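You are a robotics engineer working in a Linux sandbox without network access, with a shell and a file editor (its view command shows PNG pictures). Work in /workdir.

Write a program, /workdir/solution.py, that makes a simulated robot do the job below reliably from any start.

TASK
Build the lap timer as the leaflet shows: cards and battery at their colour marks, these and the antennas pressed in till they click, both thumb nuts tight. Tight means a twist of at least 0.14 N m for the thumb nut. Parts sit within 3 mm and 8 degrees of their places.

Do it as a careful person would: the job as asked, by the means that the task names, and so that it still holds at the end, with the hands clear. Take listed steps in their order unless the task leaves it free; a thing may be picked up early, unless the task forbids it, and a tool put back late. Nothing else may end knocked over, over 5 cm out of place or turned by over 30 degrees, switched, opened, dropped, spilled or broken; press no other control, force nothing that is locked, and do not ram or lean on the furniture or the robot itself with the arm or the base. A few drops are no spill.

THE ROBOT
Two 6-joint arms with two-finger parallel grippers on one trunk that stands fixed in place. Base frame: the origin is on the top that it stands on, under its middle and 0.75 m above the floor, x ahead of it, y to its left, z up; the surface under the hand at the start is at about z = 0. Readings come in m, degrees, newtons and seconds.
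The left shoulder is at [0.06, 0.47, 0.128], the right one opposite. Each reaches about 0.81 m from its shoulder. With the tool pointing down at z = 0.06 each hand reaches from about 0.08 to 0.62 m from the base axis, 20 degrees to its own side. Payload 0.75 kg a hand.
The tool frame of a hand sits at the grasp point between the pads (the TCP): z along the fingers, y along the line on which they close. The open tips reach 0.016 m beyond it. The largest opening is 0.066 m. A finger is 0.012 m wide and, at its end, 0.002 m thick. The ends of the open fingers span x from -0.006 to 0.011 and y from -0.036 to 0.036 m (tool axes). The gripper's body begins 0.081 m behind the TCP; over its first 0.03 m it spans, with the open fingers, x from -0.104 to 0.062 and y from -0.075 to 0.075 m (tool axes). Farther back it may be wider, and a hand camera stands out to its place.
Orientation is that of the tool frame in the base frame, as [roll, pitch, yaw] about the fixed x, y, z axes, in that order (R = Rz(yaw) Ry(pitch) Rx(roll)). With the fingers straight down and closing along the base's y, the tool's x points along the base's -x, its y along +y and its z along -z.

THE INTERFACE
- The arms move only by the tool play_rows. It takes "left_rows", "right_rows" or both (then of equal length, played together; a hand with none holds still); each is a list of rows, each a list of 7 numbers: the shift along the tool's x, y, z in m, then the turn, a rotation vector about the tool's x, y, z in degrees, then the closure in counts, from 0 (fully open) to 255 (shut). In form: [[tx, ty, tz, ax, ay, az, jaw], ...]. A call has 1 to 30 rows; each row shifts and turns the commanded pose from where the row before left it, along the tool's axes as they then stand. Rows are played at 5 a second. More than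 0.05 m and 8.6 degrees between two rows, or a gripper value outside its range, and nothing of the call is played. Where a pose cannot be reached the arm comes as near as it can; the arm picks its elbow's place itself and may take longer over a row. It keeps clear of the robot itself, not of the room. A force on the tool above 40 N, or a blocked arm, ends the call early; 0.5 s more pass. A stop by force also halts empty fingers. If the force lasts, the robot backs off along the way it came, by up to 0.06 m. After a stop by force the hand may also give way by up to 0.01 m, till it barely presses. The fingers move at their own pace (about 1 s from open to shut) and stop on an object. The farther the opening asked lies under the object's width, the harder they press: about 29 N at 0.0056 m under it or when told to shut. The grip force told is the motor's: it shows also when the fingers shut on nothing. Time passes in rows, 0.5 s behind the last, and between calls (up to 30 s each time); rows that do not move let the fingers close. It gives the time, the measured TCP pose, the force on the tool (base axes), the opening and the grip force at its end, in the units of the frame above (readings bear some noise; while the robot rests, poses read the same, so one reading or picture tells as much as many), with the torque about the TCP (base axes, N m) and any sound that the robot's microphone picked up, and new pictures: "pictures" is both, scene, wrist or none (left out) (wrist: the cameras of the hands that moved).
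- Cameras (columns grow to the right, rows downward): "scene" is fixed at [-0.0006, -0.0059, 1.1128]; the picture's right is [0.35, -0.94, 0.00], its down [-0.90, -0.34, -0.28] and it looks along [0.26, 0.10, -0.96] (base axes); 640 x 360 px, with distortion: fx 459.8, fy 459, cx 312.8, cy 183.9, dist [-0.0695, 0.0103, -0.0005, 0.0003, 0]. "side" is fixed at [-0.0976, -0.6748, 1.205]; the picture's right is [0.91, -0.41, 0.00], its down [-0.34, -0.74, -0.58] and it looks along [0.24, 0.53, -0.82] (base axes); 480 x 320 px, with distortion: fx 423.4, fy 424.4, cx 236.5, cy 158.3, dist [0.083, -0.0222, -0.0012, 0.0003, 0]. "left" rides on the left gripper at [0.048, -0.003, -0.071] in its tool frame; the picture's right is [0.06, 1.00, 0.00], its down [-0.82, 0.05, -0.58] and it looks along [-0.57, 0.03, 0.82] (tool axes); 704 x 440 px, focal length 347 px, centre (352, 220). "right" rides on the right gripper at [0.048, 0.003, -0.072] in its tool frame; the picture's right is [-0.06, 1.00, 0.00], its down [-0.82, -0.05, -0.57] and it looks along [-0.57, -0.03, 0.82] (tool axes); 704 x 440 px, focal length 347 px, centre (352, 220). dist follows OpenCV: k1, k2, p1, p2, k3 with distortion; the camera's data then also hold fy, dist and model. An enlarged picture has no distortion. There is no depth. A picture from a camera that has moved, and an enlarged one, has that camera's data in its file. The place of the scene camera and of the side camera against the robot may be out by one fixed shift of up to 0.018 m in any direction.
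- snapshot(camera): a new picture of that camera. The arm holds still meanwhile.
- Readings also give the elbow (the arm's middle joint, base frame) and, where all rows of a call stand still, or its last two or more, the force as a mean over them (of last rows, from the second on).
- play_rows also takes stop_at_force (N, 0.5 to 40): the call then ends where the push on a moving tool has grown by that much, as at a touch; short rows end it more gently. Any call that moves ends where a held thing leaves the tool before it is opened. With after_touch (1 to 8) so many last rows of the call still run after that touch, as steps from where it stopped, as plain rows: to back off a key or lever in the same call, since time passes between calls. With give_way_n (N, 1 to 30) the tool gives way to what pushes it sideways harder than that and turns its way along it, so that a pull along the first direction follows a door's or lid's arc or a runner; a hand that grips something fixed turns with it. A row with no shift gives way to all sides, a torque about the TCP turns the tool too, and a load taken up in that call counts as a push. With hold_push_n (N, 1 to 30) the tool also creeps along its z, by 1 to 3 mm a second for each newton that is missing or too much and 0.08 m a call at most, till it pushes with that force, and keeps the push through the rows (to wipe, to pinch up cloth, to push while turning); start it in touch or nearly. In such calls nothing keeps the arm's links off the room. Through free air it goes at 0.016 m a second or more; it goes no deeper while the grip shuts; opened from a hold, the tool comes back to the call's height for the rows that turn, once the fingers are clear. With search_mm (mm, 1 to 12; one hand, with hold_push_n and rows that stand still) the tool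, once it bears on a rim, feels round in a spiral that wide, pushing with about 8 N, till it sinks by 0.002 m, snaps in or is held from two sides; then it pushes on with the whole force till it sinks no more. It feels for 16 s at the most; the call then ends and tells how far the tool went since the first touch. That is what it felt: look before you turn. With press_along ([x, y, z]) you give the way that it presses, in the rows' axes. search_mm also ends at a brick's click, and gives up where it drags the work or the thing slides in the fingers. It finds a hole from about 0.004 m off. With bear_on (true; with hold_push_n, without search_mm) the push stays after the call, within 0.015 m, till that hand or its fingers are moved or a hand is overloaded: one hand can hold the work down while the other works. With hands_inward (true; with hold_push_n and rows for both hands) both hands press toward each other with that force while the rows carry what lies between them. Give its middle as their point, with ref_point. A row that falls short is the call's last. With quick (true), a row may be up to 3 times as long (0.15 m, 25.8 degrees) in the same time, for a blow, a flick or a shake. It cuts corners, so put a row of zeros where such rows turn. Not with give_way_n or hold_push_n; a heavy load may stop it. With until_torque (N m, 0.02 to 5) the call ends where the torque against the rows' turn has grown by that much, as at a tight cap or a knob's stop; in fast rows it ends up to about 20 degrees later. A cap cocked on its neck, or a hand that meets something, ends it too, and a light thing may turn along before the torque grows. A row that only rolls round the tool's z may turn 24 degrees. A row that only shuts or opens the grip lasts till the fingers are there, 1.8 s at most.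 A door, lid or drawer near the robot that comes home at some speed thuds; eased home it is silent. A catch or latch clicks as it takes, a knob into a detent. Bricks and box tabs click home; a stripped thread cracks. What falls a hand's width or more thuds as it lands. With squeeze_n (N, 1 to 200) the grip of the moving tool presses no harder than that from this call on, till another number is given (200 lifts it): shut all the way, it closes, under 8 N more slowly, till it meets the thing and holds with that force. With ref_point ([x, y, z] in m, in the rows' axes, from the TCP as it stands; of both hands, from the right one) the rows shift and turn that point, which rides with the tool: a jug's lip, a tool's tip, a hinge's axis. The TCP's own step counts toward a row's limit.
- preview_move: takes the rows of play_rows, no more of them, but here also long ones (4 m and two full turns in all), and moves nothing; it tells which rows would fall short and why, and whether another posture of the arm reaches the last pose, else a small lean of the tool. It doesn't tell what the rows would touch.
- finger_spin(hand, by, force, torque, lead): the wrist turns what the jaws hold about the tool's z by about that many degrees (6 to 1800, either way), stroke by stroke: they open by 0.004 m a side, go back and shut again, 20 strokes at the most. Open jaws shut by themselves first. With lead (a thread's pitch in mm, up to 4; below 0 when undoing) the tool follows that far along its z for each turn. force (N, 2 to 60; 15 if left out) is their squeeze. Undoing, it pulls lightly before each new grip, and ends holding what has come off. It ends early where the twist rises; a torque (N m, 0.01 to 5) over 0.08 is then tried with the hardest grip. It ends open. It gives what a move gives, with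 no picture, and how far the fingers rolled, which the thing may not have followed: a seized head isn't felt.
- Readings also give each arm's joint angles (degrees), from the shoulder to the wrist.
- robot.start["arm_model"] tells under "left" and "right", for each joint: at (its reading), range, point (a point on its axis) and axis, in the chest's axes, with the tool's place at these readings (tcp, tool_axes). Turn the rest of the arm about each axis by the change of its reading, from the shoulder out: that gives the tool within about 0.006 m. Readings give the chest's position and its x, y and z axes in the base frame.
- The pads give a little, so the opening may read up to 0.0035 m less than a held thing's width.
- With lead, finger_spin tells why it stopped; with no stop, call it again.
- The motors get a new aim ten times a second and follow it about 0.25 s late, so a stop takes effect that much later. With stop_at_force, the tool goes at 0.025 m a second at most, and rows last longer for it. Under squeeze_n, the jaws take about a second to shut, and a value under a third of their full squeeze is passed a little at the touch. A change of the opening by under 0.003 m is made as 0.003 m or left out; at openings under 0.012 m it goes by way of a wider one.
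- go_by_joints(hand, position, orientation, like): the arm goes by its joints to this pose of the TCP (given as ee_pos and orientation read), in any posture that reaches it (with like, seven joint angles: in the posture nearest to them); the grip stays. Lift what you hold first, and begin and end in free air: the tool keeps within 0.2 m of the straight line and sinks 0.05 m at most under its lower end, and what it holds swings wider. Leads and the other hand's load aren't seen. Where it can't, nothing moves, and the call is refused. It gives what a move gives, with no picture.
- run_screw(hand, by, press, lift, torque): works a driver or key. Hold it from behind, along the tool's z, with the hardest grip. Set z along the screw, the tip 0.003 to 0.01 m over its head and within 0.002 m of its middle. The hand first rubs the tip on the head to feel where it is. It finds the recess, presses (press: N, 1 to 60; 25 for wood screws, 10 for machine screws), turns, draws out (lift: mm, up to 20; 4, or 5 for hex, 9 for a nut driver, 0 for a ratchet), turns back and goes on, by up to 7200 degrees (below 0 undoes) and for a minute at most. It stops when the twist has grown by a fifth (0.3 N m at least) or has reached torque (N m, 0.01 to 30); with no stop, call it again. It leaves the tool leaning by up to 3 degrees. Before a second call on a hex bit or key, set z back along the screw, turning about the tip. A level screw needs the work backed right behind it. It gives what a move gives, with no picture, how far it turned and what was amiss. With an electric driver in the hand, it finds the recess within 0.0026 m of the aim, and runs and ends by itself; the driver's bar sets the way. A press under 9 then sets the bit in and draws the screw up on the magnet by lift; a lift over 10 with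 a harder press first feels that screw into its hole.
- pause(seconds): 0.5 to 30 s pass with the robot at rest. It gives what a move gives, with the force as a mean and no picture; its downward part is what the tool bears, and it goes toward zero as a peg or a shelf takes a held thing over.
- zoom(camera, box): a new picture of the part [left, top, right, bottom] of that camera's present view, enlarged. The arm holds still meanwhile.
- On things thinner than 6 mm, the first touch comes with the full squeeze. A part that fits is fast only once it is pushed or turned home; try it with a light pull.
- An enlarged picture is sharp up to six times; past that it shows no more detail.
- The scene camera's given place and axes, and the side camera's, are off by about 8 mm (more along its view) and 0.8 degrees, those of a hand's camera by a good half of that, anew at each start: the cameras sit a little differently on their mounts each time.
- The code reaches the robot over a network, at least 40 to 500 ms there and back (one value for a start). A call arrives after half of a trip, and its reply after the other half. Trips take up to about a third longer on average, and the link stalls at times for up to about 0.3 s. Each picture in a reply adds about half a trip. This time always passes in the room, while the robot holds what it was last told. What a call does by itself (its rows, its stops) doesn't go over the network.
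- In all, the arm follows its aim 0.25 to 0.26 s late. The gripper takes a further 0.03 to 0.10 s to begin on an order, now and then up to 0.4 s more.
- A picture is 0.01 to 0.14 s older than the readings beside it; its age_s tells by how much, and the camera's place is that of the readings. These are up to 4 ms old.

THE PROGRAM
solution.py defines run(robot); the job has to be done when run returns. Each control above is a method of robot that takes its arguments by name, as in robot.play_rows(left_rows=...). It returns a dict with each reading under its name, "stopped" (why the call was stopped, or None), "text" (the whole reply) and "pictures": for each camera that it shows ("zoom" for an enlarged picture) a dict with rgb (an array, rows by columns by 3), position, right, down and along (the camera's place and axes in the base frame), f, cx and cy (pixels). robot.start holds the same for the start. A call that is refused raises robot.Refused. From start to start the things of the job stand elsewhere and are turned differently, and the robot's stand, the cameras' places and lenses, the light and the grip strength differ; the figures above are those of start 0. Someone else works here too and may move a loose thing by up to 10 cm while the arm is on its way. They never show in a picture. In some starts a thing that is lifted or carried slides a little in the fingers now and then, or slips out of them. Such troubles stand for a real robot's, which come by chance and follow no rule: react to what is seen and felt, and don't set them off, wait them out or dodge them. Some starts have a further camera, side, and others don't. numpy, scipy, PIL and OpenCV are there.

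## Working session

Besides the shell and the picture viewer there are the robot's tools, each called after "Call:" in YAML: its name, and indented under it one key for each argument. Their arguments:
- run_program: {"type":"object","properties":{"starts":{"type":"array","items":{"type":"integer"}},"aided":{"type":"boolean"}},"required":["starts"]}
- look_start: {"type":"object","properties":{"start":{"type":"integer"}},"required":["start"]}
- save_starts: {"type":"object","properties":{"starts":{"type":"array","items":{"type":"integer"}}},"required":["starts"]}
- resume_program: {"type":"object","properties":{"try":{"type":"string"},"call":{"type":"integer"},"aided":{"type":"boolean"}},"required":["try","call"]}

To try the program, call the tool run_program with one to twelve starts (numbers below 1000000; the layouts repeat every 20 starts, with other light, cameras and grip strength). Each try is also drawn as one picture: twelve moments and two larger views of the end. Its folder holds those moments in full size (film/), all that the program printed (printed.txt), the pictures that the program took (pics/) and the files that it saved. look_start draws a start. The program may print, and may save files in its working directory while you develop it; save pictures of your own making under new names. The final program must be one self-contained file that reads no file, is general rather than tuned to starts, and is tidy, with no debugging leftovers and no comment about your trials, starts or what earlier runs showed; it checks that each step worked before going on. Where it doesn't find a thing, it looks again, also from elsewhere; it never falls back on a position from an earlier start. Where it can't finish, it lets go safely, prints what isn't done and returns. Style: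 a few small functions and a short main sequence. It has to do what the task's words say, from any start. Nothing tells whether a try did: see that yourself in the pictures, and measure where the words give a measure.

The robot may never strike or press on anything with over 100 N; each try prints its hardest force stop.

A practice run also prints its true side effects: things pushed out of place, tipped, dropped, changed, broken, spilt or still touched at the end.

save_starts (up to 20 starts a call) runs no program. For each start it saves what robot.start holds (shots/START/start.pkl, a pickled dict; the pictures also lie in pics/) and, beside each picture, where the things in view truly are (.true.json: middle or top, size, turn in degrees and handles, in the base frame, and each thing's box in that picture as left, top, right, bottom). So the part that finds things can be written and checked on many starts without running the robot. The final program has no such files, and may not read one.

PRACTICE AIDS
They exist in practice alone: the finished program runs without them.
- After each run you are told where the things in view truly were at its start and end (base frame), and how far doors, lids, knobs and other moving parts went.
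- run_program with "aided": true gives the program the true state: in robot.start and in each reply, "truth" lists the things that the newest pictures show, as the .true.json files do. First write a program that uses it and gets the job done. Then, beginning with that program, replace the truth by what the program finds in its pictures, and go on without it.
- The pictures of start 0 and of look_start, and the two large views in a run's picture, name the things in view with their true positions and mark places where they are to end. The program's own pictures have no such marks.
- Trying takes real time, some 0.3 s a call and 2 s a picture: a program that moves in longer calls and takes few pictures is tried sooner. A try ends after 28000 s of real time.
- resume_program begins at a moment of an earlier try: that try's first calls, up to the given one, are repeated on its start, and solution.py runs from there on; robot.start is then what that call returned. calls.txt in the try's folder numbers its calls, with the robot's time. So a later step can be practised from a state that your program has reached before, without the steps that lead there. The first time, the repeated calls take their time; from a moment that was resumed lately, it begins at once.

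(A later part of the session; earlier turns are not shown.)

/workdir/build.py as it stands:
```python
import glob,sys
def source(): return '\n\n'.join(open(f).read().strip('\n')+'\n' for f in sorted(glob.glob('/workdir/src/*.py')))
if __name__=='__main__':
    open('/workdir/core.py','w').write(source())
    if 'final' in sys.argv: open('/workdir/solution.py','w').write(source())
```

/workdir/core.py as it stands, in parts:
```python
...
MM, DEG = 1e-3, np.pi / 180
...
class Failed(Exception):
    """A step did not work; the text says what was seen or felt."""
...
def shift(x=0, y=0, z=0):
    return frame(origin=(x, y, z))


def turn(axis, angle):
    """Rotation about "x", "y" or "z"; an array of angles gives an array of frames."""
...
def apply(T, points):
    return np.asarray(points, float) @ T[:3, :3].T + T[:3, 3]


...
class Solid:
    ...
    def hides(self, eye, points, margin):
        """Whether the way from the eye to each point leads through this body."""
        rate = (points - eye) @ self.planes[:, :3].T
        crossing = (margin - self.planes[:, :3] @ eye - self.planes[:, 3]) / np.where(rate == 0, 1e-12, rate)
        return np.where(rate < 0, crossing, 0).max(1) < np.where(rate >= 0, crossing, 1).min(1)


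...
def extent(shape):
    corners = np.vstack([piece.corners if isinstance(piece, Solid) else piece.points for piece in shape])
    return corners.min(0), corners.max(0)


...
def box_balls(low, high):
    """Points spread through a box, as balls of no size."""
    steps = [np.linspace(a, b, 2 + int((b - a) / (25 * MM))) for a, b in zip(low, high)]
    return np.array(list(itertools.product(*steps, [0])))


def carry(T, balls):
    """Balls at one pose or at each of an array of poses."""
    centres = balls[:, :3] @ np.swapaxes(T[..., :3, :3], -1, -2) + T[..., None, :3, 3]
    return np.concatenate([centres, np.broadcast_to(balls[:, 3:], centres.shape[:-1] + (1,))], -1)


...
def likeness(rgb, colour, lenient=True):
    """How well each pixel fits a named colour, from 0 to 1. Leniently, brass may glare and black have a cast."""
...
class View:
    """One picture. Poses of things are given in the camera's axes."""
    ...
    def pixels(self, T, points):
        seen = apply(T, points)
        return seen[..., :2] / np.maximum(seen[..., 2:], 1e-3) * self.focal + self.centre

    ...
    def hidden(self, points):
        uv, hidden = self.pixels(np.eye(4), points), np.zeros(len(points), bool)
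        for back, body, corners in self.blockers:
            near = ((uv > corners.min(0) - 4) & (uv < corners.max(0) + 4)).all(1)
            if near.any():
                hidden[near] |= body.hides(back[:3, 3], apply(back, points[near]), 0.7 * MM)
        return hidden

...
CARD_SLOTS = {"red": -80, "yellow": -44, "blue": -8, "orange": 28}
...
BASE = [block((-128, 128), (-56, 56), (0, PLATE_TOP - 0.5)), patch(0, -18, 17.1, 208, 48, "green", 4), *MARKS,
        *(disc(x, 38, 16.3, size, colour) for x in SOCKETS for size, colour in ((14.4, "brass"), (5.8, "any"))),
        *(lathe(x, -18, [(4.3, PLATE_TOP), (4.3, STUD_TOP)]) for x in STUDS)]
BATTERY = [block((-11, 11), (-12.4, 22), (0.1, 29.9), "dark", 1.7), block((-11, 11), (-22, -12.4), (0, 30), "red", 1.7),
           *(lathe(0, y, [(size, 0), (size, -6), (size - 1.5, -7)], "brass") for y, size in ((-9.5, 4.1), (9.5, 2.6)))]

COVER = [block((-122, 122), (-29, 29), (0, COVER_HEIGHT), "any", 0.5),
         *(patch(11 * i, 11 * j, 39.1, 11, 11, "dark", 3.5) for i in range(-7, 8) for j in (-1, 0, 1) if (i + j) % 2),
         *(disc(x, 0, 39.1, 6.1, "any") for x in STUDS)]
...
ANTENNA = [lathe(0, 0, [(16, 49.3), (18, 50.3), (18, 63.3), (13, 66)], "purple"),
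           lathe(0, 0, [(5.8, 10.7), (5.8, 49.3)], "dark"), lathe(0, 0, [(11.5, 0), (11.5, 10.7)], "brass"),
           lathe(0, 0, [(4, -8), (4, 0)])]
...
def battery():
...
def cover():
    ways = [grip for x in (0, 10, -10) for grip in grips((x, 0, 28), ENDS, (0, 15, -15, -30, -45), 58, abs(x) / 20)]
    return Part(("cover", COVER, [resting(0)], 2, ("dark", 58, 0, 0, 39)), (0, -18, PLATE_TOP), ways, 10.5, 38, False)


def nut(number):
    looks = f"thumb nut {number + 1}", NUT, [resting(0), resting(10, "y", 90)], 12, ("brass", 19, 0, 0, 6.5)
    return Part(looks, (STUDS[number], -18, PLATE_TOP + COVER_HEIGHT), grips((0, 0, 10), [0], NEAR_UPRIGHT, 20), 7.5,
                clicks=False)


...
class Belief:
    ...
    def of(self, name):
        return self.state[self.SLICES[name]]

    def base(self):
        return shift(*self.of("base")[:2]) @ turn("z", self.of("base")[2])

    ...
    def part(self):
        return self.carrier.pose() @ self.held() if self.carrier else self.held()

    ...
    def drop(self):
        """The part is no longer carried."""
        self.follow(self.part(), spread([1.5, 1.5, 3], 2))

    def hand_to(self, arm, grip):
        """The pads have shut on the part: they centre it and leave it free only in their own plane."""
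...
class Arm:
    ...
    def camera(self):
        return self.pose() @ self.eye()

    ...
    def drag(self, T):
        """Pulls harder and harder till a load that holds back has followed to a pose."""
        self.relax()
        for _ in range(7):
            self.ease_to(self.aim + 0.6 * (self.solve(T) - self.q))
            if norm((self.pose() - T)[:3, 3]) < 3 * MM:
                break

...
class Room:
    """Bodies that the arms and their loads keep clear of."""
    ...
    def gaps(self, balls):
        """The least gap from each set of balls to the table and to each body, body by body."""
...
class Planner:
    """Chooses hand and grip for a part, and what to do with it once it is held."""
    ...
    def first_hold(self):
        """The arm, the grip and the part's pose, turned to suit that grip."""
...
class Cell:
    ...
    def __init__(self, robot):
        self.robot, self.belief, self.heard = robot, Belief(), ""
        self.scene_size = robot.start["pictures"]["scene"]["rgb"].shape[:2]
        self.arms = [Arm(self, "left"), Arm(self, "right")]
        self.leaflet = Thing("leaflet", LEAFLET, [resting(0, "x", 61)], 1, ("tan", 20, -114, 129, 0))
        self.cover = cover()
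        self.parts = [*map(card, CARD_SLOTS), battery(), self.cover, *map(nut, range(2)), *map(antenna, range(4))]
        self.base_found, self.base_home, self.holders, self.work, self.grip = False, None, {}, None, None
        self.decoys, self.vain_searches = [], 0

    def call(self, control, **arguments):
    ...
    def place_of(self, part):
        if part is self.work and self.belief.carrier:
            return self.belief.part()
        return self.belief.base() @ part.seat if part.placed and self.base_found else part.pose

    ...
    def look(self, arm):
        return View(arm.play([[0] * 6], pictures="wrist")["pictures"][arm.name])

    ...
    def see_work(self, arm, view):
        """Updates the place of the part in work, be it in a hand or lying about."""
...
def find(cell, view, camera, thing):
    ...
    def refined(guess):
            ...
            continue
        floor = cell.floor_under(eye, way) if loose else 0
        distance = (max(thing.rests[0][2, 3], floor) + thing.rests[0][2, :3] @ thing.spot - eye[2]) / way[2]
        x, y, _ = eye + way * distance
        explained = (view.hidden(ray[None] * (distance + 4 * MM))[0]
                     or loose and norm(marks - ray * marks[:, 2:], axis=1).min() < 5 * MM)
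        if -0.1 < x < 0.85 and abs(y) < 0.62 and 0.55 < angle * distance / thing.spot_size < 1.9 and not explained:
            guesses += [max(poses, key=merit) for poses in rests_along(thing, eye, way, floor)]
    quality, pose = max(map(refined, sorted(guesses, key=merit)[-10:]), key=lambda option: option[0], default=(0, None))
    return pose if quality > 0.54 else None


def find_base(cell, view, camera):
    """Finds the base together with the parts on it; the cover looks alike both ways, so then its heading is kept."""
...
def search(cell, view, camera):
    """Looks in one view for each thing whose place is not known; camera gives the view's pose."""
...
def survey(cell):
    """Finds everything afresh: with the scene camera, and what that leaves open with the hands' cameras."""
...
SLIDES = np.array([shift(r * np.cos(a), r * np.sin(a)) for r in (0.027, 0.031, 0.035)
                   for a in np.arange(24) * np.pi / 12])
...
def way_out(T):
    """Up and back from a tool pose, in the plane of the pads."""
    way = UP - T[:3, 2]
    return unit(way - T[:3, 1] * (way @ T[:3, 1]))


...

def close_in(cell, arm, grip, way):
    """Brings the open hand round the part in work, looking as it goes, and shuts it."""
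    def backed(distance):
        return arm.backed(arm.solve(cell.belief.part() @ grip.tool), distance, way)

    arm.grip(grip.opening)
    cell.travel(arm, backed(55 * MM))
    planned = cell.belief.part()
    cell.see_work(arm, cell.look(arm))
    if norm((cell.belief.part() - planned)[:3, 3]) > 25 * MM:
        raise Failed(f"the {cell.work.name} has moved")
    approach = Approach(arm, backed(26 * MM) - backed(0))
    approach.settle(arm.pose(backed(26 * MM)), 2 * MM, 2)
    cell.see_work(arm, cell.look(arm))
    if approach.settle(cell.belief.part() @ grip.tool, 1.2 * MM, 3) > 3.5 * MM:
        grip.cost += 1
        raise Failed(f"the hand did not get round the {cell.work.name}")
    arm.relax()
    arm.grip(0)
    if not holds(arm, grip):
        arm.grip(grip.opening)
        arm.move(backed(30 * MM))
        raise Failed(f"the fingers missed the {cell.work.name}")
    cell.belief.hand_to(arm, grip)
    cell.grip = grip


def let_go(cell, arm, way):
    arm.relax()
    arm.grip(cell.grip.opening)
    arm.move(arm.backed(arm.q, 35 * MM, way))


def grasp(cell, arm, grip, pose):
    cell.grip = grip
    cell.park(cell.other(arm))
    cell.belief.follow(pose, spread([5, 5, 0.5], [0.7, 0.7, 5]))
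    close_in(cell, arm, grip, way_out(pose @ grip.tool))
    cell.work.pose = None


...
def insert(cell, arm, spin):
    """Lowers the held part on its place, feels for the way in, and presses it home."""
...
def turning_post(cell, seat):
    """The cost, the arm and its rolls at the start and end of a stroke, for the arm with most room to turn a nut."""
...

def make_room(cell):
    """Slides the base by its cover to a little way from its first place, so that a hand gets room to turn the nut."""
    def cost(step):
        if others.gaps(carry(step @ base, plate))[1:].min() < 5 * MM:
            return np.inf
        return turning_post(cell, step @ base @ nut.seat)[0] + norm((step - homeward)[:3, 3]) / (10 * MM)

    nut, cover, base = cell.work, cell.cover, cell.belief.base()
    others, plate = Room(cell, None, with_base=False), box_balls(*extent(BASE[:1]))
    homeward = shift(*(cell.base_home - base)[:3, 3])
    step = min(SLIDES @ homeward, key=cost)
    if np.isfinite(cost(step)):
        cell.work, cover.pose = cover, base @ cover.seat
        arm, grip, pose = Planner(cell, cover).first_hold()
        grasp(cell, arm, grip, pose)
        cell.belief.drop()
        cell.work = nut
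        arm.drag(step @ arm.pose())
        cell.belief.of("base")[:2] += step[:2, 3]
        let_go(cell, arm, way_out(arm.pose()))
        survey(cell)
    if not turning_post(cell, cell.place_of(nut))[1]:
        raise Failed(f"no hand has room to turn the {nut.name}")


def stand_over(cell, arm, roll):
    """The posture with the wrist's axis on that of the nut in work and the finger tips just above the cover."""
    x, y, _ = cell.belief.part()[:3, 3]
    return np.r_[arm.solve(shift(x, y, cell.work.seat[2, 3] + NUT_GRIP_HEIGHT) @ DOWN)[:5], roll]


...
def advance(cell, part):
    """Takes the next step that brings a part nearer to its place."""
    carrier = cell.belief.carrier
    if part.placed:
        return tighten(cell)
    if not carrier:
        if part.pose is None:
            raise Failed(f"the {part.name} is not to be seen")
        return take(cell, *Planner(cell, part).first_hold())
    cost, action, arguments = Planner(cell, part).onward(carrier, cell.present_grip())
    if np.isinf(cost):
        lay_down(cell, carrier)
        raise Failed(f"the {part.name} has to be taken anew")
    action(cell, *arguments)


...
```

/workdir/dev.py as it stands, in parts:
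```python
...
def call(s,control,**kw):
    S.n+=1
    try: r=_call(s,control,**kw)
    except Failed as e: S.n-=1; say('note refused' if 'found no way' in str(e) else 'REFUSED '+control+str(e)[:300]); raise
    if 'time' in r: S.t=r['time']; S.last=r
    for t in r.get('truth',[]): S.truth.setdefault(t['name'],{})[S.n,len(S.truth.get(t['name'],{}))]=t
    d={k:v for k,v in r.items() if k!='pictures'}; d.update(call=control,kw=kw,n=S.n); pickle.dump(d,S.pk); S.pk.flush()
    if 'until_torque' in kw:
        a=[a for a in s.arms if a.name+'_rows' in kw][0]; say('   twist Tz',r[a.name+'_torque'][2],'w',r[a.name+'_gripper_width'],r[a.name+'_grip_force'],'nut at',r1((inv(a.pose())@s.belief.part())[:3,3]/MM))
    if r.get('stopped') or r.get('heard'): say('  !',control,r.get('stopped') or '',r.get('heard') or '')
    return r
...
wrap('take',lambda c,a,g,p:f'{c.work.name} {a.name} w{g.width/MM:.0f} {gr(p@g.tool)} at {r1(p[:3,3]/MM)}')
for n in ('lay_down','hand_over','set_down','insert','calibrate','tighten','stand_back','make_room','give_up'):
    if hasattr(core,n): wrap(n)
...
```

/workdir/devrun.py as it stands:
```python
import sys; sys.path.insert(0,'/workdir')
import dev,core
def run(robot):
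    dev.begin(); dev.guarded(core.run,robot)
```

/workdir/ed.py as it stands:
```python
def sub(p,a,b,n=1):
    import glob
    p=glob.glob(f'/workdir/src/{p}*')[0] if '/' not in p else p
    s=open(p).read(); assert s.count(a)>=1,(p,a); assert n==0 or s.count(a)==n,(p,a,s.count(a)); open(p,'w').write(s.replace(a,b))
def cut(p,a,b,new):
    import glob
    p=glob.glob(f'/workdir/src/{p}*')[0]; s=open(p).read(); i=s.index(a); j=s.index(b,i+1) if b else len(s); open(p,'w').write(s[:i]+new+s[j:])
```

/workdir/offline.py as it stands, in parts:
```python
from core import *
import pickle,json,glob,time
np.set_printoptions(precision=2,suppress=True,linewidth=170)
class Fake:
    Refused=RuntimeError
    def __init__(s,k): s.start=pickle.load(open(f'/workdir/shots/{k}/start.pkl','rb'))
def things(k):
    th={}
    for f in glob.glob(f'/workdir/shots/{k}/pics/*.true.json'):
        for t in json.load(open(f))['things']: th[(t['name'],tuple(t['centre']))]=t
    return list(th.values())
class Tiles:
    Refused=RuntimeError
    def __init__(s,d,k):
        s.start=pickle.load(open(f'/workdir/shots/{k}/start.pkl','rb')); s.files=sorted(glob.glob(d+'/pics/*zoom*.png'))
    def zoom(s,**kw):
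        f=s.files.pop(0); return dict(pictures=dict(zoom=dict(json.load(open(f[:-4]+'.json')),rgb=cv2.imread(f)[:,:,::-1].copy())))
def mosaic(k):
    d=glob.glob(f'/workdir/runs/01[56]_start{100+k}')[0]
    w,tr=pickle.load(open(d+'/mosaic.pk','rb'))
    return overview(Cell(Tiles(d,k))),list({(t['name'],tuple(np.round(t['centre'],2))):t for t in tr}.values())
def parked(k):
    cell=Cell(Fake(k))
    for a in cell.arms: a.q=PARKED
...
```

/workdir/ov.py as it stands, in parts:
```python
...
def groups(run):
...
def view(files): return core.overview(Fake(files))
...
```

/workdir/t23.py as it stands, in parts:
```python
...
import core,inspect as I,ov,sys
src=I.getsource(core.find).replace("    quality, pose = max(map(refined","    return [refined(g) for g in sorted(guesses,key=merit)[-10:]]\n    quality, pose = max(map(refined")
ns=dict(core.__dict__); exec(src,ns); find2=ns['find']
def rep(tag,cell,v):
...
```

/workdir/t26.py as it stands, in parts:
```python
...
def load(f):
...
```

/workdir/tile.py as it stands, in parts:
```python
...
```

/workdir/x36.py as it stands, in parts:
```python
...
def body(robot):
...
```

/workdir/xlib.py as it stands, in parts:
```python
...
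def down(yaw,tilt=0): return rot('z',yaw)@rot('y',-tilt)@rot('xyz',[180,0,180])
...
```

```bash
cd /workdir && cat > t32.py <<'E'
from offline import *
from tile import tile
D=pickle.load(open('v/batA.pk','rb'))+pickle.load(open('v/batB.pk','rb'))
FLIP=shift(z=30*MM)@turn('y',np.pi)
PINS=np.array([[(0,y,-z) for z in (2,3.5,5,6.5)] for y in (-9.5,9.5)])*MM
def mk(d):
    v=View.__new__(View); v.image=d[3].astype(np.float32)/255; v.focal,v.centre,v.blockers=d[4:7]; v.maps={}; return v
def ev(v,T):
    like=cv2.dilate(likeness(cv2.GaussianBlur(v.image,(0,0),.8),'brass',False),np.ones((5,5))); out=[]
    for pin in PINS:
        free=~v.hidden(apply(T,pin))
        for b in BATTERY[:2]: free&=~b.hides(inv(T)[:3,3],pin,.5*MM)
        out.append(cv2.remap(like,np.float32(v.pixels(T,pin[free]))[None],None,cv2.INTER_LINEAR).max() if free.any() else None)
    return out
if __name__=='__main__':
  last=None
  for d in D:
    v=mk(d); T=d[7]
    if d[0]!=last: print('\n'+d[0][-3:],end=' '); last=d[0]
    f=lambda o:''.join('-' if x is None else str(min(9,int(x*10))) for x in o)
    print(('H' if d[2] else 'L')+f(ev(v,T))+'/'+f(ev(v,T@FLIP)),end=' ')
E
python3 t32.py
```

```text
320 L99/00 L--/00 H--/63 L--/10 L--/01 H--/00 
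321 L99/00 L99/-- H99/-- L--/00 L--/00 H--/00 
322 L99/00 L--/00 H--/40 L--/24 L--/07 H--/34 
323 L99/00 L99/00 H--/00 L--/00 L--/00 H--/00 
325 L99/-- L99/-- H99/-- L--/11 L--/21 H--/00 
326 L99/00 L99/-- H99/-- L--/00 L--/04 H--/13 
328 L99/00 L99/00 H99/31 
329 L99/00 L99/00 H--/00 L--/00 L--/00 H--/00 
333 L99/00 L99/00 H99/-- L--/44 L--/34 H--/01 
334 L99/00 L99/-- H99/-- L--/36 L--/39 H--/27 
337 L--/23 L--/23 H--/03 
338 L99/00 L99/00 H99/40 L--/22 L--/21 H--/00 
281 L99/00 L99/-- H99/-- L--/33 L--/13 
282 L99/00 L99/00 H--/10 L--/33 L--/19 
283 L99/00 L99/00 H--/00 L--/00 L--/00 
285 L99/-- L99/-- H99/-- L--/10 L--/11 
286 L99/00 L99/-- H99/-- L--/00 L--/02 
288 L99/00 L99/00 
289 L99/00 L99/00 H--/10 L--/00 L--/00 
292 L--/00 L--/00 
294 L99/00 L99/-- H99/-- L--/10 L--/04 
297 L--/11 L--/22 
298 L99/00 L99/00 H99/00 L--/21 L--/10 
299 L99/00 L--/00 H--/00 L--/00 L--/03 
```

```bash
cd /workdir && cat > t33.py <<'E'
from offline import *
import core,inspect as I,ov,sys
src=I.getsource(core.find).replace("    quality, pose = max(map(refined","    return [refined(g) for g in sorted(guesses,key=merit)[-10:]]\n    quality, pose = max(map(refined")
ns=dict(core.__dict__); exec(src,ns); find2=ns['find']
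for run in sys.argv[1:]:
    g=ov.groups(run); ks=sorted(g); v=ov.view(g[ks[1]])
    cell=parked(int(run[-3:])%20); cell.belief.of('scene')[:]=0
    search(cell,v,lambda:v.told_pose)
    new=cell.parts[4]; best={}
    for q,P in find2(cell,v,v.told_pose,new):
        key=tuple(np.round(P[2,:3]).astype(int)); best[key]=max(best.get(key,-9),q)
    print(run,' '.join('%s:%.2f'%(''.join('0+-'[i] for i in k),q) for k,q in sorted(best.items(),key=lambda kv:-kv[1])),flush=True)
E
export OMP_NUM_THREADS=1; (python3 t33.py 039_start359 039_start353 039_start340 039_start342 039_start344 037_start313 > /tmp/a.txt 2>&1 & python3 t33.py 039_start347 039_start350 039_start351 039_start355 039_start356 037_start319 > /tmp/b.txt 2>&1; wait); cat /tmp/a.txt /tmp/b.txt; grep -n -A22 MAKE_ROOM runs/038_start333/log.txt | cut -c1-140 | head -24; grep -o "\[(\[0\.[12][0-9]*, [-0-9.]*, 0.031\]" runs/038_start333/log.txt | uniq | tr -d '\n'
```

```text
039_start359 -00:0.64 +00:0.62 0-0:0.47 00-:0.40 00+:0.37 0+0:0.18
039_start353 +00:0.89 -00:0.66 00+:0.61 00-:0.58 0-0:0.39 0+0:0.25
039_start340 +00:0.93 -00:0.68 00-:0.47 00+:0.47 0-0:0.38 0+0:0.32
039_start342 +00:0.99 -00:0.78 00-:0.44 00+:0.42 0-0:0.35 0+0:0.17
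039_start344 +00:1.05 -00:0.77 00-:0.56 00+:0.56 0-0:0.48 0+0:0.30
037_start313 +00:1.10 -00:0.89 0+0:0.60 00+:0.58 00-:0.56 0-0:0.43
039_start347 +00:1.08 -00:0.86 0+0:0.59 00-:0.52 00+:0.47 0-0:0.34
039_start350 +00:0.92 -00:0.69 00+:0.58 00-:0.56 0-0:0.49 0+0:0.28
039_start351 +00:0.96 -00:0.72 00-:0.58 00+:0.56 0+0:0.38 0-0:0.36
039_start355 +00:1.03 -00:0.80 00+:0.56 00-:0.54 0-0:0.50 0+0:0.40
039_start356 +00:0.73 -00:0.51 00+:0.43 00-:0.43 0-0:0.39
037_start319 +00:0.81 -00:0.67 00+:0.52 00-:0.50 0-0:0.40 0+0:0.29
266: 599 t782 MAKE_ROOM 
267- 605    see cover 248/249   0.2 0.7 0.1 -0.1 0.0 0.4 | res -0.0 0.0 0.1 -0.0 0.0 0.0
268- 608    land -0.2 0.0 0.3
269- 609    see cover 247/251   -0.0 -0.2 0.1 0.1 0.0 -0.0 | res -0.0 -0.0 0.1 0.1 -0.0 -0.0
270- 612    land -0.8 -0.1 -0.6
271- 614    shut 57.2
272- 625 t819 SURVEY
273- 636    see base 624/676   1.0 0.5 3.1 -0.1 0.3 0.1 | res 0.6 0.4 2.5 -0.0 0.1 0.0
274- 636   base 238.4 30.0 -178.7 | le_(410,-123) an(253,-130) an(256,-178) an(259,-226) an(262,-274) missing []
275- 636 t822 CHECKPOINT n7
276- 636 t822 TIGHTEN 
277- 641    see part 76/95   -0.6 -0.9 1.2 -1.3 1.1 -0.2 | res 0.0 0.3 0.7 -1.3 1.1 -0.2
278- 641    nut -0.6 -1.1 3.5 tilt 0.0 [([0.233, 0.027, 0.031], -179.0), ([0.121, 0.045, 0.066], -109.0), ([0.345, 0.047, 0.061], -101.0)]
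279- 644    land -0.2 0.0 -0.3
280- 646    shut 18.5
281- 647    twist Tz 0.09 w 0.0185 29.3 nut at -1.1 1.3 13.5
282- 650   stroke 0.08 turned 199 of 200 False
283- 652    see part 73/93   0.1 -2.3 0.2 -0.4 0.6 -0.4 | res 0.0 -0.0 -0.0 -0.4 0.6 -0.4
284- 652    nut -0.5 -3.5 3.8 tilt 0.1 [([0.234, 0.028, 0.031], 180.0), ([0.122, 0.047, 0.066], 53.0), ([0.346, 0.047, 0.061], -102.0)]
285- 656    land -0.3 -0.3 -0.5
286- 658    shut 18.9
287- 659    twist Tz 0.08 w 0.0189 29.9 nut at -0.0 0.2 13.8
288- 662   stroke 0.08 turned 200 of 200 False
[([0.2, 0.006, 0.031][([0.2, 0.007, 0.031][([0.233, 0.027, 0.031][([0.234, 0.028, 0.031][([0.234, 0.029, 0.031][([0.233, 0.03, 0.031][([0.233, 0.031, 0.031][([0.233, 0.032, 0.031]
```

```bash
cd /workdir && cat > t34.py <<'E'
from offline import *
import ov
run='039_start353'; g=ov.groups(run); print(sorted(g))
cell=parked(13)
for i,k in enumerate(sorted(g)):
    v=ov.view(g[k]); cell.base_found=False
    for p in cell.parts[:6]: p.placed=k>500
    find_base(cell,v,lambda:v.told_pose); print(k,cell.base_found,cell.belief.of('base')/[MM,MM,DEG])
# antenna seats at home
cell=pickle.load(open('runs/038_start333/ck_8.pk','rb'))[0]
for p,f in zip(cell.parts,[*map(card, CARD_SLOTS), battery(), cover(), *map(nut, range(2)), *map(antenna, range(4))]): p.shape=f.shape
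now=cell.belief.of('base').copy(); home=np.r_[cell.base_home[:2,3],now[2]]
for a in (0,.5,.7,1):
    cell.belief.of('base')[:]=now+a*(home-now)
    print(a,[round(min(s.min() for s in Planner(cell,p).seating.values()),2) for p in cell.parts[8:]])
E
python3 t34.py; ls runs/039_start353/pics | grep png | grep -v zoom | sort -n | awk -F. '{printf "%s ", $1}' | cut -c1-620;  grep -n zoom runs/039_start353/calls.txt | awk -F: 'NR%9==1{printf "%s ", $1}'
```

```text
[15, 71, 271, 710]
15 True [204.81  28.61 178.82]
71 True [204.81  28.62 178.83]
271 False [204.81  28.62 178.83]
710 True [ 250.9    41.86 -178.25]
0 [np.float64(0.65), np.float64(0.52), np.float64(0.48), np.float64(0.45)]
0.5 [np.float64(0.53), np.float64(0.48), np.float64(0.45), np.float64(0.42)]
0.7 [np.float64(0.52), np.float64(0.47), np.float64(0.44), np.float64(0.41)]
1 [np.float64(0.5), np.float64(0.45), np.float64(0.42), np.float64(0.4)]
000_left 000_right 000_scene 000_side 016_left 020_left 025_left 029_left 033_left 036_left 040_right 044_right 048_right 050_right 055_right 059_right 076_left 081_left 095_left 118_left 122_left 136_left 166_left 170_left 183_left 214_left 219_left 232_left 257_left 276_left 280_left 292_left 296_right 304_right 318_right 349_left 353_left 362_left 366_left 389_left 396_right 401_right 415_right 417_right 438_right 452_right 459_left 475_left 491_left 502_left 518_left 533_left 545_left 556_left 568_left 579_left 590_left 603_left 620_right 624_right 637_right 659_right 672_right 678_left 682_left 717_left 728_
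5 48 228 649 
```

```bash
cd /workdir && python3 - <<'E'
from t26 import load
import numpy as np
np.set_printoptions(precision=1,suppress=True)
for run,a,b in (('038_start333',614,625),('032_start253',611,619)):
    L={r['n']:r for r in load(f'runs/{run}/log.pk')}
    h='left' if 'left_rows' in L[a]['kw'] else 'right'
    for n in range(a,b):
        r=L[n]; print(n,r['call'][:4],(np.array(r[h+'_ee_pos'])-L[a][h+'_ee_pos'])*1e3,r[h+'_contact_force'],r[h+'_gripper_width'])
E
sed -n '634,650p' runs/039_start353/calls.txt | tr '\n' ';'; P=runs/039_start353/pics; python3 tile.py v/a.png 3 0.8 $P/257_left.png $P/276_left.png $P/280_left.png
```

```text
614 play [0. 0. 0.] [0.1, 3.7, -0.8] 0.0572
615 go_b [0. 0. 0.] [1.0, 0.1, -0.8] 0.0572
616 play [0.2 0.1 0.1] [-3.5, -11.5, 1.2] 0.0572
617 play [1.1 1.5 0.2] [-7.5, -13.5, 2.0] 0.0572
618 play [20.1 11.5 -0.1] [-5.8, -9.0, -0.5] 0.0573
619 play [20.6 12.  -0.1] [-6.2, -11.6, -0.5] 0.0573
620 play [21.4 12.3 -0.2] [-7.5, -7.4, -0.2] 0.0572
621 play [34.  19.1  0.1] [-9.7, 2.1, 0.4] 0.0572
622 play [34.1 19.1  0.1] [-6.9, -1.8, -0.4] 0.0572
623 go_b [34.  19.1  0.1] [-0.5, 2.7, -0.1] 0.0572
624 play [34.  19.1  0.1] [-0.7, 1.9, -1.1] 0.066
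611 play [0. 0. 0.] [-1.1, 4.4, 4.8] 0.0573
612 go_b [0. 0. 0.] [0.0, 0.8, -1.0] 0.0573
613 play [0.4 0.2 0. ] [-2.2, -13.7, 0.9] 0.0573
614 play [ 4.8  5.  -0.2] [-6.3, -14.0, -0.2] 0.0573
615 play [17.2 10.4 -0.1] [-7.9, -8.8, -1.0] 0.0573
616 play [28.9 15.4 -0.3] [-5.4, -8.3, -2.6] 0.0573
617 go_b [28.9 15.4 -0.3] [-0.2, 2.4, 0.2] 0.0573
618 play [29.  15.4 -0.3] [-1.0, 1.6, -0.1] 0.0659
634 1051.0 s go_by_joints;635 1052.8 s play_rows;636 1053.9 s go_by_joints;637 1056.2 s play_rows;638 1058.5 s play_rows;639 1060.8 s play_rows;640 1063.1 s play_rows;641 1065.4 s play_rows;642 1067.7 s play_rows;643 1070.0 s play_rows;644 1071.1 s go_by_joints;645 1072.5 s play_rows;646 1073.7 s go_by_joints;647 1076.0 s go_by_joints;648 1077.8 s go_by_joints;649 1078.2 s zoom;650 1078.7 s zoom;
```

View /workdir/v/a.png

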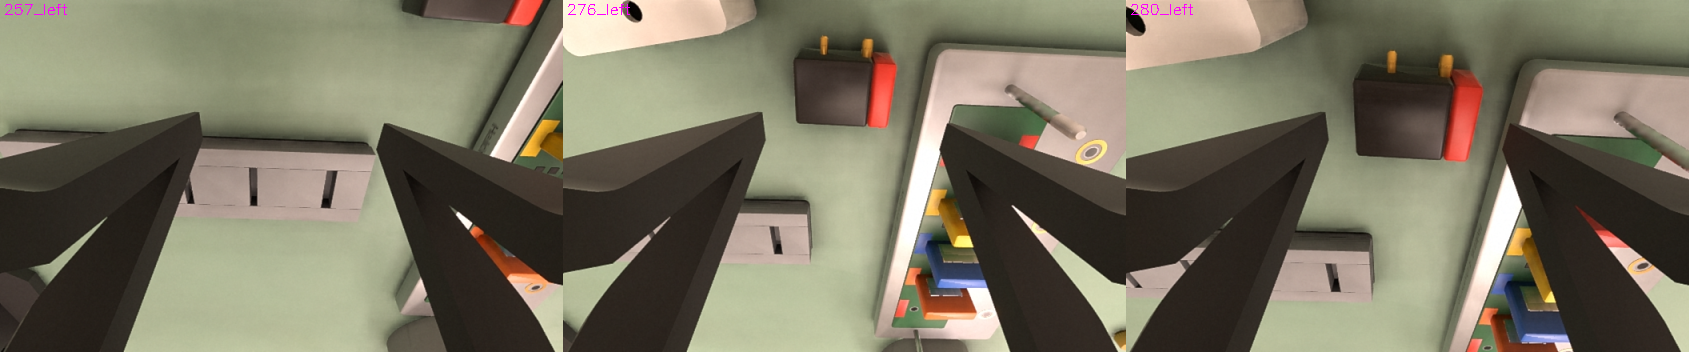

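```bash
cd /workdir && cp -r src keep/src_039 && cat > /tmp/e.py <<'E'
import sys; sys.path.insert(0,'/workdir')
from ed import *
sub('4',"""for y, size in ((-9.5, 4.1), (9.5, 2.6)))]
""","""for y, size in ((-9.5, 4.1), (9.5, 2.6)))]
PINS = np.array([(0, y, z) for y in (-9.5, 9.5) for z in (-2, -3.5, -5, -6.5)]) * MM
UPSIDE_DOWN = shift(z=30 * MM) @ turn("y", np.pi)
""")
sub('9',"""def close_in(cell, arm, grip, way):
    \"\"\"Brings the open hand round the part in work, looking as it goes, and shuts it.\"\"\"
""",'''def pins_show(view, T):
    """Whether there is brass at both pins of a battery in this pose; its body alone looks alike upside down."""
    brass = cv2.dilate(likeness(cv2.GaussianBlur(view.image, (0, 0), 0.8), "brass", False), np.ones((5, 5)))
    like = cv2.remap(brass, np.float32(view.pixels(T, PINS))[None], None, cv2.INTER_LINEAR)[0]
    hidden = np.any([body.hides(inv(T)[:3, 3], PINS, 0.5 * MM) for body in BATTERY[:2]], 0)
    return (like * ~hidden).reshape(2, -1).max(1).min() > 0.75


def close_in(cell, arm, grip, way):
    """Brings the open hand round the part in work, looking as it goes, and shuts it."""
''')
sub('9',"""    planned = cell.belief.part()
    cell.see_work(arm, cell.look(arm))
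    if norm((cell.belief.part() - planned)[:3, 3]) > 25 * MM:
        raise Failed(f"the {cell.work.name} has moved")
""","""    planned, view = cell.belief.part(), cell.look(arm)
    cell.see_work(arm, view)
    if norm((cell.belief.part() - planned)[:3, 3]) > 25 * MM:
        raise Failed(f"the {cell.work.name} has moved")
    seen = inv(arm.camera()) @ cell.belief.part()
    upside_down = cell.work.shape is BATTERY and pins_show(view, seen @ UPSIDE_DOWN) and not pins_show(view, seen)
""")
sub('9',"""    cell.belief.hand_to(arm, grip)
    cell.grip = grip
""","""    cell.belief.hand_to(arm, grip)
    cell.grip = grip
    if upside_down:
        cell.belief.after = cell.belief.after @ UPSIDE_DOWN
""")
cut('9','def make_room','def stand_over','''def can_slide(cell, step):
    plate = carry(step @ cell.belief.base(), box_balls(*extent(BASE[:1])))
    return Room(cell, None, with_base=False).gaps(plate)[1:].min() > 5 * MM


def slide_base(cell, step):
    """Drags the base by its cover."""
    work, cover = cell.work, cell.cover
    cell.work, cover.pose = cover, cell.place_of(cover)
    arm, grip, pose = Planner(cell, cover).first_hold()
    grasp(cell, arm, grip, pose)
    cell.belief.drop()
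    cell.work = work
    arm.drag(step @ arm.pose())
    cell.belief.of("base")[:2] += step[:2, 3]
    let_go(cell, arm, way_out(arm.pose()))
    survey(cell)


def make_room(cell):
    """Slides the base to a little way from its first place, so that a hand gets room to turn the nut."""
    def cost(step):
        turning = turning_post(cell, step @ cell.place_of(cell.work))[0] if can_slide(cell, step) else np.inf
        return turning + norm((step - homeward)[:3, 3]) / (10 * MM)

    homeward = shift(*(cell.base_home - cell.belief.base())[:3, 3])
    step = min(SLIDES @ homeward, key=cost)
    if np.isfinite(cost(step)):
        cell.base_slid = True
        slide_base(cell, step)
    if not turning_post(cell, cell.place_of(cell.work))[1]:
        raise Failed(f"no hand has room to turn the {cell.work.name}")


def slide_back(cell):
    """Slides the base most of the way back; it moves in jerks and so tends to go further than it is pulled."""
    step, cell.base_slid = shift(*0.7 * (cell.base_home - cell.belief.base())[:3, 3]), False
    if can_slide(cell, step):
        slide_base(cell, step)


''')
sub('7',"""        self.base_found, self.base_home, self.holders, self.work, self.grip = False, None, {}, None, None
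        self.decoys, self.vain_searches = [], 0
""","""        self.base_found, self.base_home, self.base_slid = False, None, False
        self.holders, self.decoys, self.vain_searches = {}, [], 0
        self.work, self.grip = None, None
""")
sub('A',"""    if not carrier:
        if part.pose is None:
""","""    if cell.base_slid and part.shape is ANTENNA:
        return slide_back(cell)
    if not carrier:
        if part.pose is None:
""")
E
python3 /tmp/e.py && python3 build.py && python3 - <<'E'
from t32 import *
import core
a=[(core.pins_show(mk(d),d[7]),core.pins_show(mk(d),d[7]@UPSIDE_DOWN)) for d in D]
print(len(a),'true shown',sum(x for x,y in a),'false shown',sum(y for x,y in a))
E
sed -i "s/for n in ('lay_down','hand_over'/for n in ('slide_back','lay_down','hand_over'/" dev.py; cp devrun.py solution.py
```

```text
117 true shown 51 false shown 0
```

Call:
run_program:
  starts: [359,353,333,373]
  aided: true

```text
start 359: the program ran to its end; ended at 1297 s after 944 calls; force stops 0; side effects: none; picture: runs/040_start359/film.png
truly, at the start (base frame, m): timer base middle [0.321, -0.101, 0.031], turned -164.0 degrees; timer cover middle [0.523, 0.127, 0.02], turned -3.0 degrees; receiver card middle [0.265, 0.18, 0.025], turned 170.0 degrees; receiver card middle [0.277, 0.255, 0.025], turned 170.0 degrees; receiver card middle [0.258, 0.143, 0.026], turned 171.0 degrees; receiver card middle [0.271, 0.217, 0.025], turned 171.0 degrees; timer battery middle [0.152, -0.066, 0.011], turned 113.0 degrees; thumb nut middle [0.263, -0.282, 0.007], turned -57.0 degrees; thumb nut middle [0.168, -0.401, 0.007], turned -121.0 degrees; antenna middle [0.358, -0.253, 0.043], turned -162.0 degrees; antenna middle [0.373, -0.298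, 0.043], turned -162.0 degrees; antenna middle [0.387, -0.344, 0.043], turned -162.0 degrees; antenna middle [0.402, -0.39, 0.043], turned -162.0 degrees; card holder middle [0.267, 0.176, 0.007], turned -99.0 degrees; antenna holder middle [0.38, -0.321, 0.007], turned -72.0 degrees; leaflet middle [0.609, -0.221, 0.133], turned -93.0 degrees
truly, at the end (base frame, m): timer base middle [0.321, -0.111, 0.031], turned -165.0 degrees; timer cover middle [0.316, -0.093, 0.036], turned -165.0 degrees; receiver card middle [0.358, -0.081, 0.029], turned 105.0 degrees; receiver card middle [0.324, -0.091, 0.029], turned 105.0 degrees; receiver card middle [0.289, -0.1, 0.029], turned -75.0 degrees; timer battery middle [0.246, -0.111, 0.029], turned 105.0 degrees; thumb nut middle [0.424, -0.063, 0.061], turned -169.0 degrees; thumb nut middle [0.208, -0.122, 0.062], turned -148.0 degrees; antenna middle [0.409, -0.126, 0.045], turned -157.0 degrees; antenna middle [0.356, -0.14, 0.045], turned -88.0 degrees; antenna middle [0.304, -0.154, 0.045], turned -125.0 degrees; antenna middle [0.252, -0.168, 0.045], turned -116.0 degrees; cracked boom middle [0.268, 0.541, 0.024], turned -82.0 degrees; antenna holder middle [0.379, -0.322, 0.007], turned -72.0 degrees; boom middle [0.292, 0.751, 0.024], turned -120.0 degrees; card holder middle [0.265, 0.175, 0.007], turned -99.0 degrees

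start 353: the program ran to its end; ended at 1701 s after 1022 calls; force stops 0; side effects: none; picture: runs/040_start353/film.png
truly, at the start (base frame, m): timer base middle [0.201, 0.006, 0.031], turned 179.0 degrees; timer cover middle [0.452, 0.186, 0.02], turned 9.0 degrees; receiver card middle [0.206, 0.224, 0.025], turned 179.0 degrees; receiver card middle [0.206, 0.3, 0.025], turned 179.0 degrees; receiver card middle [0.205, 0.186, 0.026], turned 180.0 degrees; receiver card middle [0.206, 0.262, 0.025], turned 180.0 degrees; timer battery middle [0.266, 0.169, 0.011], turned -91.0 degrees; thumb nut middle [0.163, -0.284, 0.007], turned 98.0 degrees; thumb nut middle [0.054, -0.201, 0.007], turned -6.0 degrees; antenna middle [0.246, -0.132, 0.043], turned -177.0 degrees; antenna middle [0.248, -0.18, 0.043], turned -177.0 degrees; antenna middle [0.25, -0.228, 0.043], turned -177.0 degrees; antenna middle [0.252, -0.276, 0.043], turned -177.0 degrees; card holder middle [0.209, 0.22, 0.007], turned -90.0 degrees; leaflet middle [0.499, -0.135, 0.133], turned -94.0 degrees; antenna holder middle [0.249, -0.204, 0.007], turned -87.0 degrees
truly, at the end (base frame, m): timer base middle [0.212, 0.014, 0.031], turned -179.0 degrees; timer cover middle [0.212, 0.032, 0.036], turned 1.0 degrees; receiver card middle [0.292, 0.034, 0.029], turned -89.0 degrees; receiver card middle [0.256, 0.034, 0.029], turned -89.0 degrees; receiver card middle [0.22, 0.033, 0.029], turned -89.0 degrees; receiver card middle [0.184, 0.033, 0.029], turned -89.0 degrees; timer battery middle [0.14, 0.031, 0.03], turned 91.0 degrees; thumb nut middle [0.1, 0.032, 0.062], turned 5.0 degrees; thumb nut middle [0.324, 0.034, 0.061], turned -115.0 degrees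; antenna middle [0.294, -0.022, 0.045], turned -171.0 degrees; antenna middle [0.24, -0.023, 0.045], turned -172.0 degrees; antenna middle [0.186, -0.023, 0.045], turned 137.0 degrees; antenna middle [0.132, -0.024, 0.045], turned -142.0 degrees; cracked boom middle [0.168, 0.591, 0.024], turned -82.0 degrees; card holder middle [0.205, 0.221, 0.007], turned -91.0 degrees; antenna holder middle [0.248, -0.206, 0.007], turned -88.0 degrees

start 333: the program ran to its end; ended at 1373 s after 995 calls; force stops 0; side effects: none; picture: runs/040_start333/film.png
truly, at the start (base frame, m): timer base middle [0.201, 0.006, 0.031], turned 179.0 degrees; timer cover middle [0.452, 0.186, 0.02], turned 9.0 degrees; receiver card middle [0.206, 0.224, 0.025], turned 179.0 degrees; receiver card middle [0.206, 0.3, 0.025], turned 179.0 degrees; receiver card middle [0.205, 0.186, 0.026], turned 180.0 degrees; receiver card middle [0.206, 0.262, 0.025], turned 180.0 degrees; timer battery middle [0.266, 0.169, 0.011], turned -91.0 degrees; thumb nut middle [0.163, -0.284, 0.007], turned 98.0 degrees; thumb nut middle [0.054, -0.201, 0.007], turned -6.0 degrees; antenna middle [0.246, -0.132, 0.043], turned -177.0 degrees; antenna middle [0.248, -0.18, 0.043], turned -177.0 degrees; antenna middle [0.25, -0.228, 0.043], turned -177.0 degrees; antenna middle [0.252, -0.276, 0.043], turned -177.0 degrees; card holder middle [0.209, 0.22, 0.007], turned -90.0 degrees; leaflet middle [0.499, -0.135, 0.133], turned -94.0 degrees; antenna holder middle [0.249, -0.204, 0.007], turned -87.0 degrees
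truly, at the end (base frame, m): timer base middle [0.211, 0.015, 0.031], turned 179.0 degrees; timer cover middle [0.211, 0.033, 0.036], turned -1.0 degrees; receiver card middle [0.291, 0.033, 0.029], turned -91.0 degrees; receiver card middle [0.255, 0.033, 0.029], turned -91.0 degrees; receiver card middle [0.219, 0.034, 0.029], turned -91.0 degrees; receiver card middle [0.183, 0.035, 0.029], turned -91.0 degrees; timer battery middle [0.139, 0.035, 0.029], turned 89.0 degrees; thumb nut middle [0.1, 0.036, 0.062], turned 67.0 degrees; thumb nut middle [0.323, 0.032, 0.061], turned -99.0 degrees; antenna middle [0.291, -0.023, 0.045], turned -106.0 degrees; antenna middle [0.237, -0.022, 0.045], turned 173.0 degrees; antenna middle [0.183, -0.021, 0.045], turned 135.0 degrees; antenna middle [0.129, -0.02, 0.045], turned -143.0 degrees; cracked boom middle [0.168, 0.591, 0.024], turned -82.0 degrees; card holder middle [0.205, 0.222, 0.007], turned -90.0 degrees; antenna holder middle [0.247, -0.207, 0.007], turned -87.0 degrees
thumb nut 2: the thumb nut 2 is not where it was

start 373: the program ran to its end; ended at 1763 s after 1109 calls; force stops 0; side effects: none; picture: runs/040_start373/film.png
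truly, at the start (base frame, m): timer base middle [0.201, 0.006, 0.031], turned 179.0 degrees; timer cover middle [0.452, 0.186, 0.02], turned 9.0 degrees; receiver card middle [0.206, 0.224, 0.025], turned 179.0 degrees; receiver card middle [0.206, 0.3, 0.025], turned 179.0 degrees; receiver card middle [0.205, 0.186, 0.026], turned 180.0 degrees; receiver card middle [0.206, 0.262, 0.025], turned 180.0 degrees; timer battery middle [0.266, 0.169, 0.011], turned -91.0 degrees; thumb nut middle [0.163, -0.284, 0.007], turned 98.0 degrees; thumb nut middle [0.054, -0.201, 0.007], turned -6.0 degrees; antenna middle [0.246, -0.132, 0.043], turned -177.0 degrees; antenna middle [0.248, -0.18, 0.043], turned -177.0 degrees; antenna middle [0.25, -0.228, 0.043], turned -177.0 degrees; antenna middle [0.252, -0.276, 0.043], turned -177.0 degrees; card holder middle [0.209, 0.22, 0.007], turned -90.0 degrees; leaflet middle [0.499, -0.135, 0.133], turned -94.0 degrees; antenna holder middle [0.249, -0.204, 0.007], turned -87.0 degrees
truly, at the end (base frame, m): timer base middle [0.199, 0.011, 0.031], turned 177.0 degrees; timer cover middle [0.2, 0.029, 0.036], turned -3.0 degrees; receiver card middle [0.28, 0.025, 0.029], turned -93.0 degrees; receiver card middle [0.244, 0.028, 0.029], turned -93.0 degrees; receiver card middle [0.208, 0.03, 0.029], turned -94.0 degrees; receiver card middle [0.172, 0.032, 0.029], turned -94.0 degrees; timer battery middle [0.128, 0.034, 0.029], turned 87.0 degrees; thumb nut middle [0.089, 0.037, 0.062], turned 8.0 degrees; thumb nut middle [0.312, 0.023, 0.061], turned -103.0 degrees; antenna middle [0.278, -0.031, 0.045], turned 170.0 degrees; antenna middle [0.224, -0.027, 0.045], turned 109.0 degrees; antenna middle [0.17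, -0.024, 0.045], turned -70.0 degrees; antenna middle [0.116, -0.021, 0.045], turned -79.0 degrees; cracked boom middle [0.168, 0.591, 0.024], turned -82.0 degrees; card holder middle [0.204, 0.221, 0.007], turned -90.0 degrees; antenna holder middle [0.248, -0.206, 0.007], turned -87.0 degrees
battery: the battery is not where it was
battery: the battery is not where it was
antenna 2: the antenna 2 is not where it was
antenna 2: the antenna 2 is not where it was
antenna 3: the antenna 3 is not where it was
```

```bash
cd /workdir && cp keep/solution_039.py solution.py; python3 lg.py 040 | sed 's/note refused//g' | grep -E "^040|<|BAD|END|p8.*p8|battery" | cut -c1-400; for d in runs/040_start3[357]3; do grep -A26 SLIDE_BACK $d/log.txt | grep -E "SLIDE|shut|FAIL|  base [0-9]|!" | cut -c1-150; done
```

```text
040_start333 SURV SURV 
  210 battery left w44 tilt0 HAND p8:2.6(-0.2,-0.2) SNAP p12:-1.0 p16:-1.4 
  510 thumb nut 2 right w20 tilt15 BAD516part0/74 <516 FAILED the thumb nut 2 is not where it was> SURV 
  949 antenna 4 right w18 tilt0 p8:1.2(-0.4,0.8) p12:1.1 p16:1.0 SNAP p20:-0.3 p24:-0.3 END 995 t1373 lands 104
040_start353 SURV SURV 
  207 battery left w44 tilt0 HAND p8:4.6(-0.1,0.5) p12:3.1 SNAP p16:0.4 p20:0.4 
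  985 antenna 4 right w18 tilt0 p8:0.9(0.1,0.6) p12:0.7 SNAP p16:-0.2 p20:-0.4 END 1022 t1701 lands 110
040_start359 SURV SURV 
  273 battery left w44 tilt0 HAND p8:2.8(0.2,0.3) SNAP p12:-0.1 p16:-0.2 
  903 antenna 4 right w18 tilt0 p8:1.1(1.5,0.2) p12:1.1 p16:0.8 p20:0.8 SNAP p24:-0.1 p28:-0.2 END 944 t1297 lands 100
040_start373 SURV SURV 
  206 battery left w44 tilt0 BAD215part104/219 <215 FAILED the battery is not where it was> SURV 
  228 battery left w44 tilt0 BAD235part76/191 <235 FAILED the battery is not where it was> SURV 
  248 battery left w44 tilt0 HAND p8:3.3(0.2,0.6) p12:2.6 SNAP p16:-0.9 p20:-0.9 
  907 antenna 2 right w18 tilt0 BAD924part49/131 <924 FAILED the antenna 2 is not where it was> SURV BAD950part51/127 <950 FAILED the antenna 2 is not where it was> SURV p8:0.6(1.5,1.1) p12:0.5 p16:0.4 SNAP p20:-0.5 p24:-0.6 
  997 antenna 3 right w18 tilt0 BAD1015part49/125 <1015 FAILED the antenna 3 is not where it was> SURV p8:0.7(-0.3,1.2) p12:0.6 SNAP p16:-0.6 p20:-0.6 
  1061 antenna 4 right w18 tilt0 p8:1.1(-0.9,1.2) p12:0.8 SNAP p16:-0.4 p20:-0.4 END 1109 t1763 lands 106
 794 t1119 SLIDE_BACK 
 810    shut 57.2
 829   base 215.5 17.6 179.4 | le_(409,-124) an(252,-130) an(255,-178) an(258,-226) an(260,-275) missing []
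 842    shut 16.5
 865   ! play_rows  snap
 839 t1411 SLIDE_BACK 
 854    shut 57.1
 873   base 218.3 16.9 -178.9 | le_(410,-124) an(253,-129) an(256,-177) an(258,-225) an(261,-274) missing []
 886    shut 16.6
 908   ! play_rows  snap
 830 t1287 SLIDE_BACK 
 845    shut 57.3
 867   base 205.9 13.2 176.8 | le_(409,-125) an(253,-129) an(255,-177) an(258,-225) an(260,-273) missing []
 880    shut 16.7
 903   ! play_rows  snap
```

```bash
cd /workdir; R=runs/040_start373; ls $R/d02[1-5]*part.jpg $R/d09[1-6]*part.jpg | tr '\n' ' '; python3 tile.py v/a.png 3 0.6 $R/d0215_part.jpg $R/d0235_part.jpg $(ls $R/d025*part.jpg | head -1) $R/d0924_part.jpg $R/d0950_part.jpg $R/d1015_part.jpg; awk '$1>=206 && $1<=258' $R/log.txt | grep -E "see part|TAKE" | cut -c1-130;  awk '$1>=907 && $1<=985' $R/log.txt | grep -E "see part|TAKE" | cut -c1-130
```

```text
runs/040_start373/d0211_part.jpg runs/040_start373/d0215_part.jpg runs/040_start373/d0231_part.jpg runs/040_start373/d0235_part.jpg runs/040_start373/d0251_part.jpg runs/040_start373/d0256_part.jpg runs/040_start373/d0910_part.jpg runs/040_start373/d0914_part.jpg runs/040_start373/d0924_part.jpg runs/040_start373/d0943_part.jpg runs/040_start373/d0948_part.jpg runs/040_start373/d0950_part.jpg  206 t328 TAKE battery left w44 tilt0 at 282.2 169.9 11.0
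 211    see part 104/200  J0 -0.3 1.4 -0.7 0.3 -0.2 -0.4 | res -0.3 -0.0 0.1 0.0 -0.1 -0.3
 215    see part 104/219 BAD J0 0.0 -0.0 0.3 0.1 -0.3 0.0 | res 0.0 -0.0 0.3 0.1 -0.3 0.0
 228 t348 TAKE battery left w44 tilt0 at 253.5 169.5 11.0
 231    see part 97/182  J0 0.4 1.7 -0.8 0.3 -0.2 0.6 | res 0.4 -0.0 -0.2 0.0 -0.1 0.5
 235    see part 76/191 BAD J0 0.4 0.1 -0.3 -0.1 -0.4 0.3 | res 0.4 0.1 -0.3 -0.1 -0.4 0.3
 248 t395 TAKE battery left w44 tilt0 at 283.5 169.2 11.0
 251    see part 113/194  J0 -0.3 1.9 0.9 0.1 -0.3 -0.4 | res -0.2 -0.0 0.1 0.0 -0.2 -0.4
 256    see part 110/219  J0 -0.2 0.0 0.1 -0.1 -0.2 -0.4 | res -0.2 -0.0 0.1 -0.0 -0.2 -0.3
 907 t1412 TAKE antenna 2 right w18 tilt0 at 255.5 -177.0 14.0
 910    see part 58/88  J0 2.0 -0.7 -0.6 0.1 0.3 0.2 | res 0.1 -0.0 -0.6 0.1 0.2 0.0
 914    see part 78/117  J0 0.3 0.2 0.0 0.1 0.2 0.6 | res 0.1 0.0 -0.0 0.1 0.1 0.0
 924    see part 49/131 BAD J0 0.0 0.6 -0.2 0.2 0.2 -0.0 | res 0.0 0.6 -0.2 0.2 0.2 -0.0
 943    see part 101/119   0.4 -0.2 -0.4 0.1 -0.1 0.1 | res 0.1 -0.2 0.1 0.1 0.0 0.0
 948    see part 56/128  J0 0.1 0.5 -1.1 0.3 0.5 -0.0 | res 0.2 0.0 -0.7 -0.1 0.2 -0.0
 950    see part 51/127 BAD J1 0.1 0.1 -0.1 0.1 0.1 -0.0 | res 0.1 0.1 -0.1 0.1 0.1 -0.0
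 970    see part 97/120   -0.1 -0.4 -0.1 -0.1 -0.1 0.0 | res 0.1 -0.3 0.1 -0.1 -0.0 0.0
 975    see part 55/124  J1 0.6 0.0 -0.8 0.2 0.3 -0.0 | res 0.3 -0.0 -0.9 0.1 0.2 -0.0
 977    see part 54/130  J1 0.1 0.0 0.0 0.1 0.1 -0.0 | res -0.0 0.0 -0.0 0.1 0.1 -0.0
```

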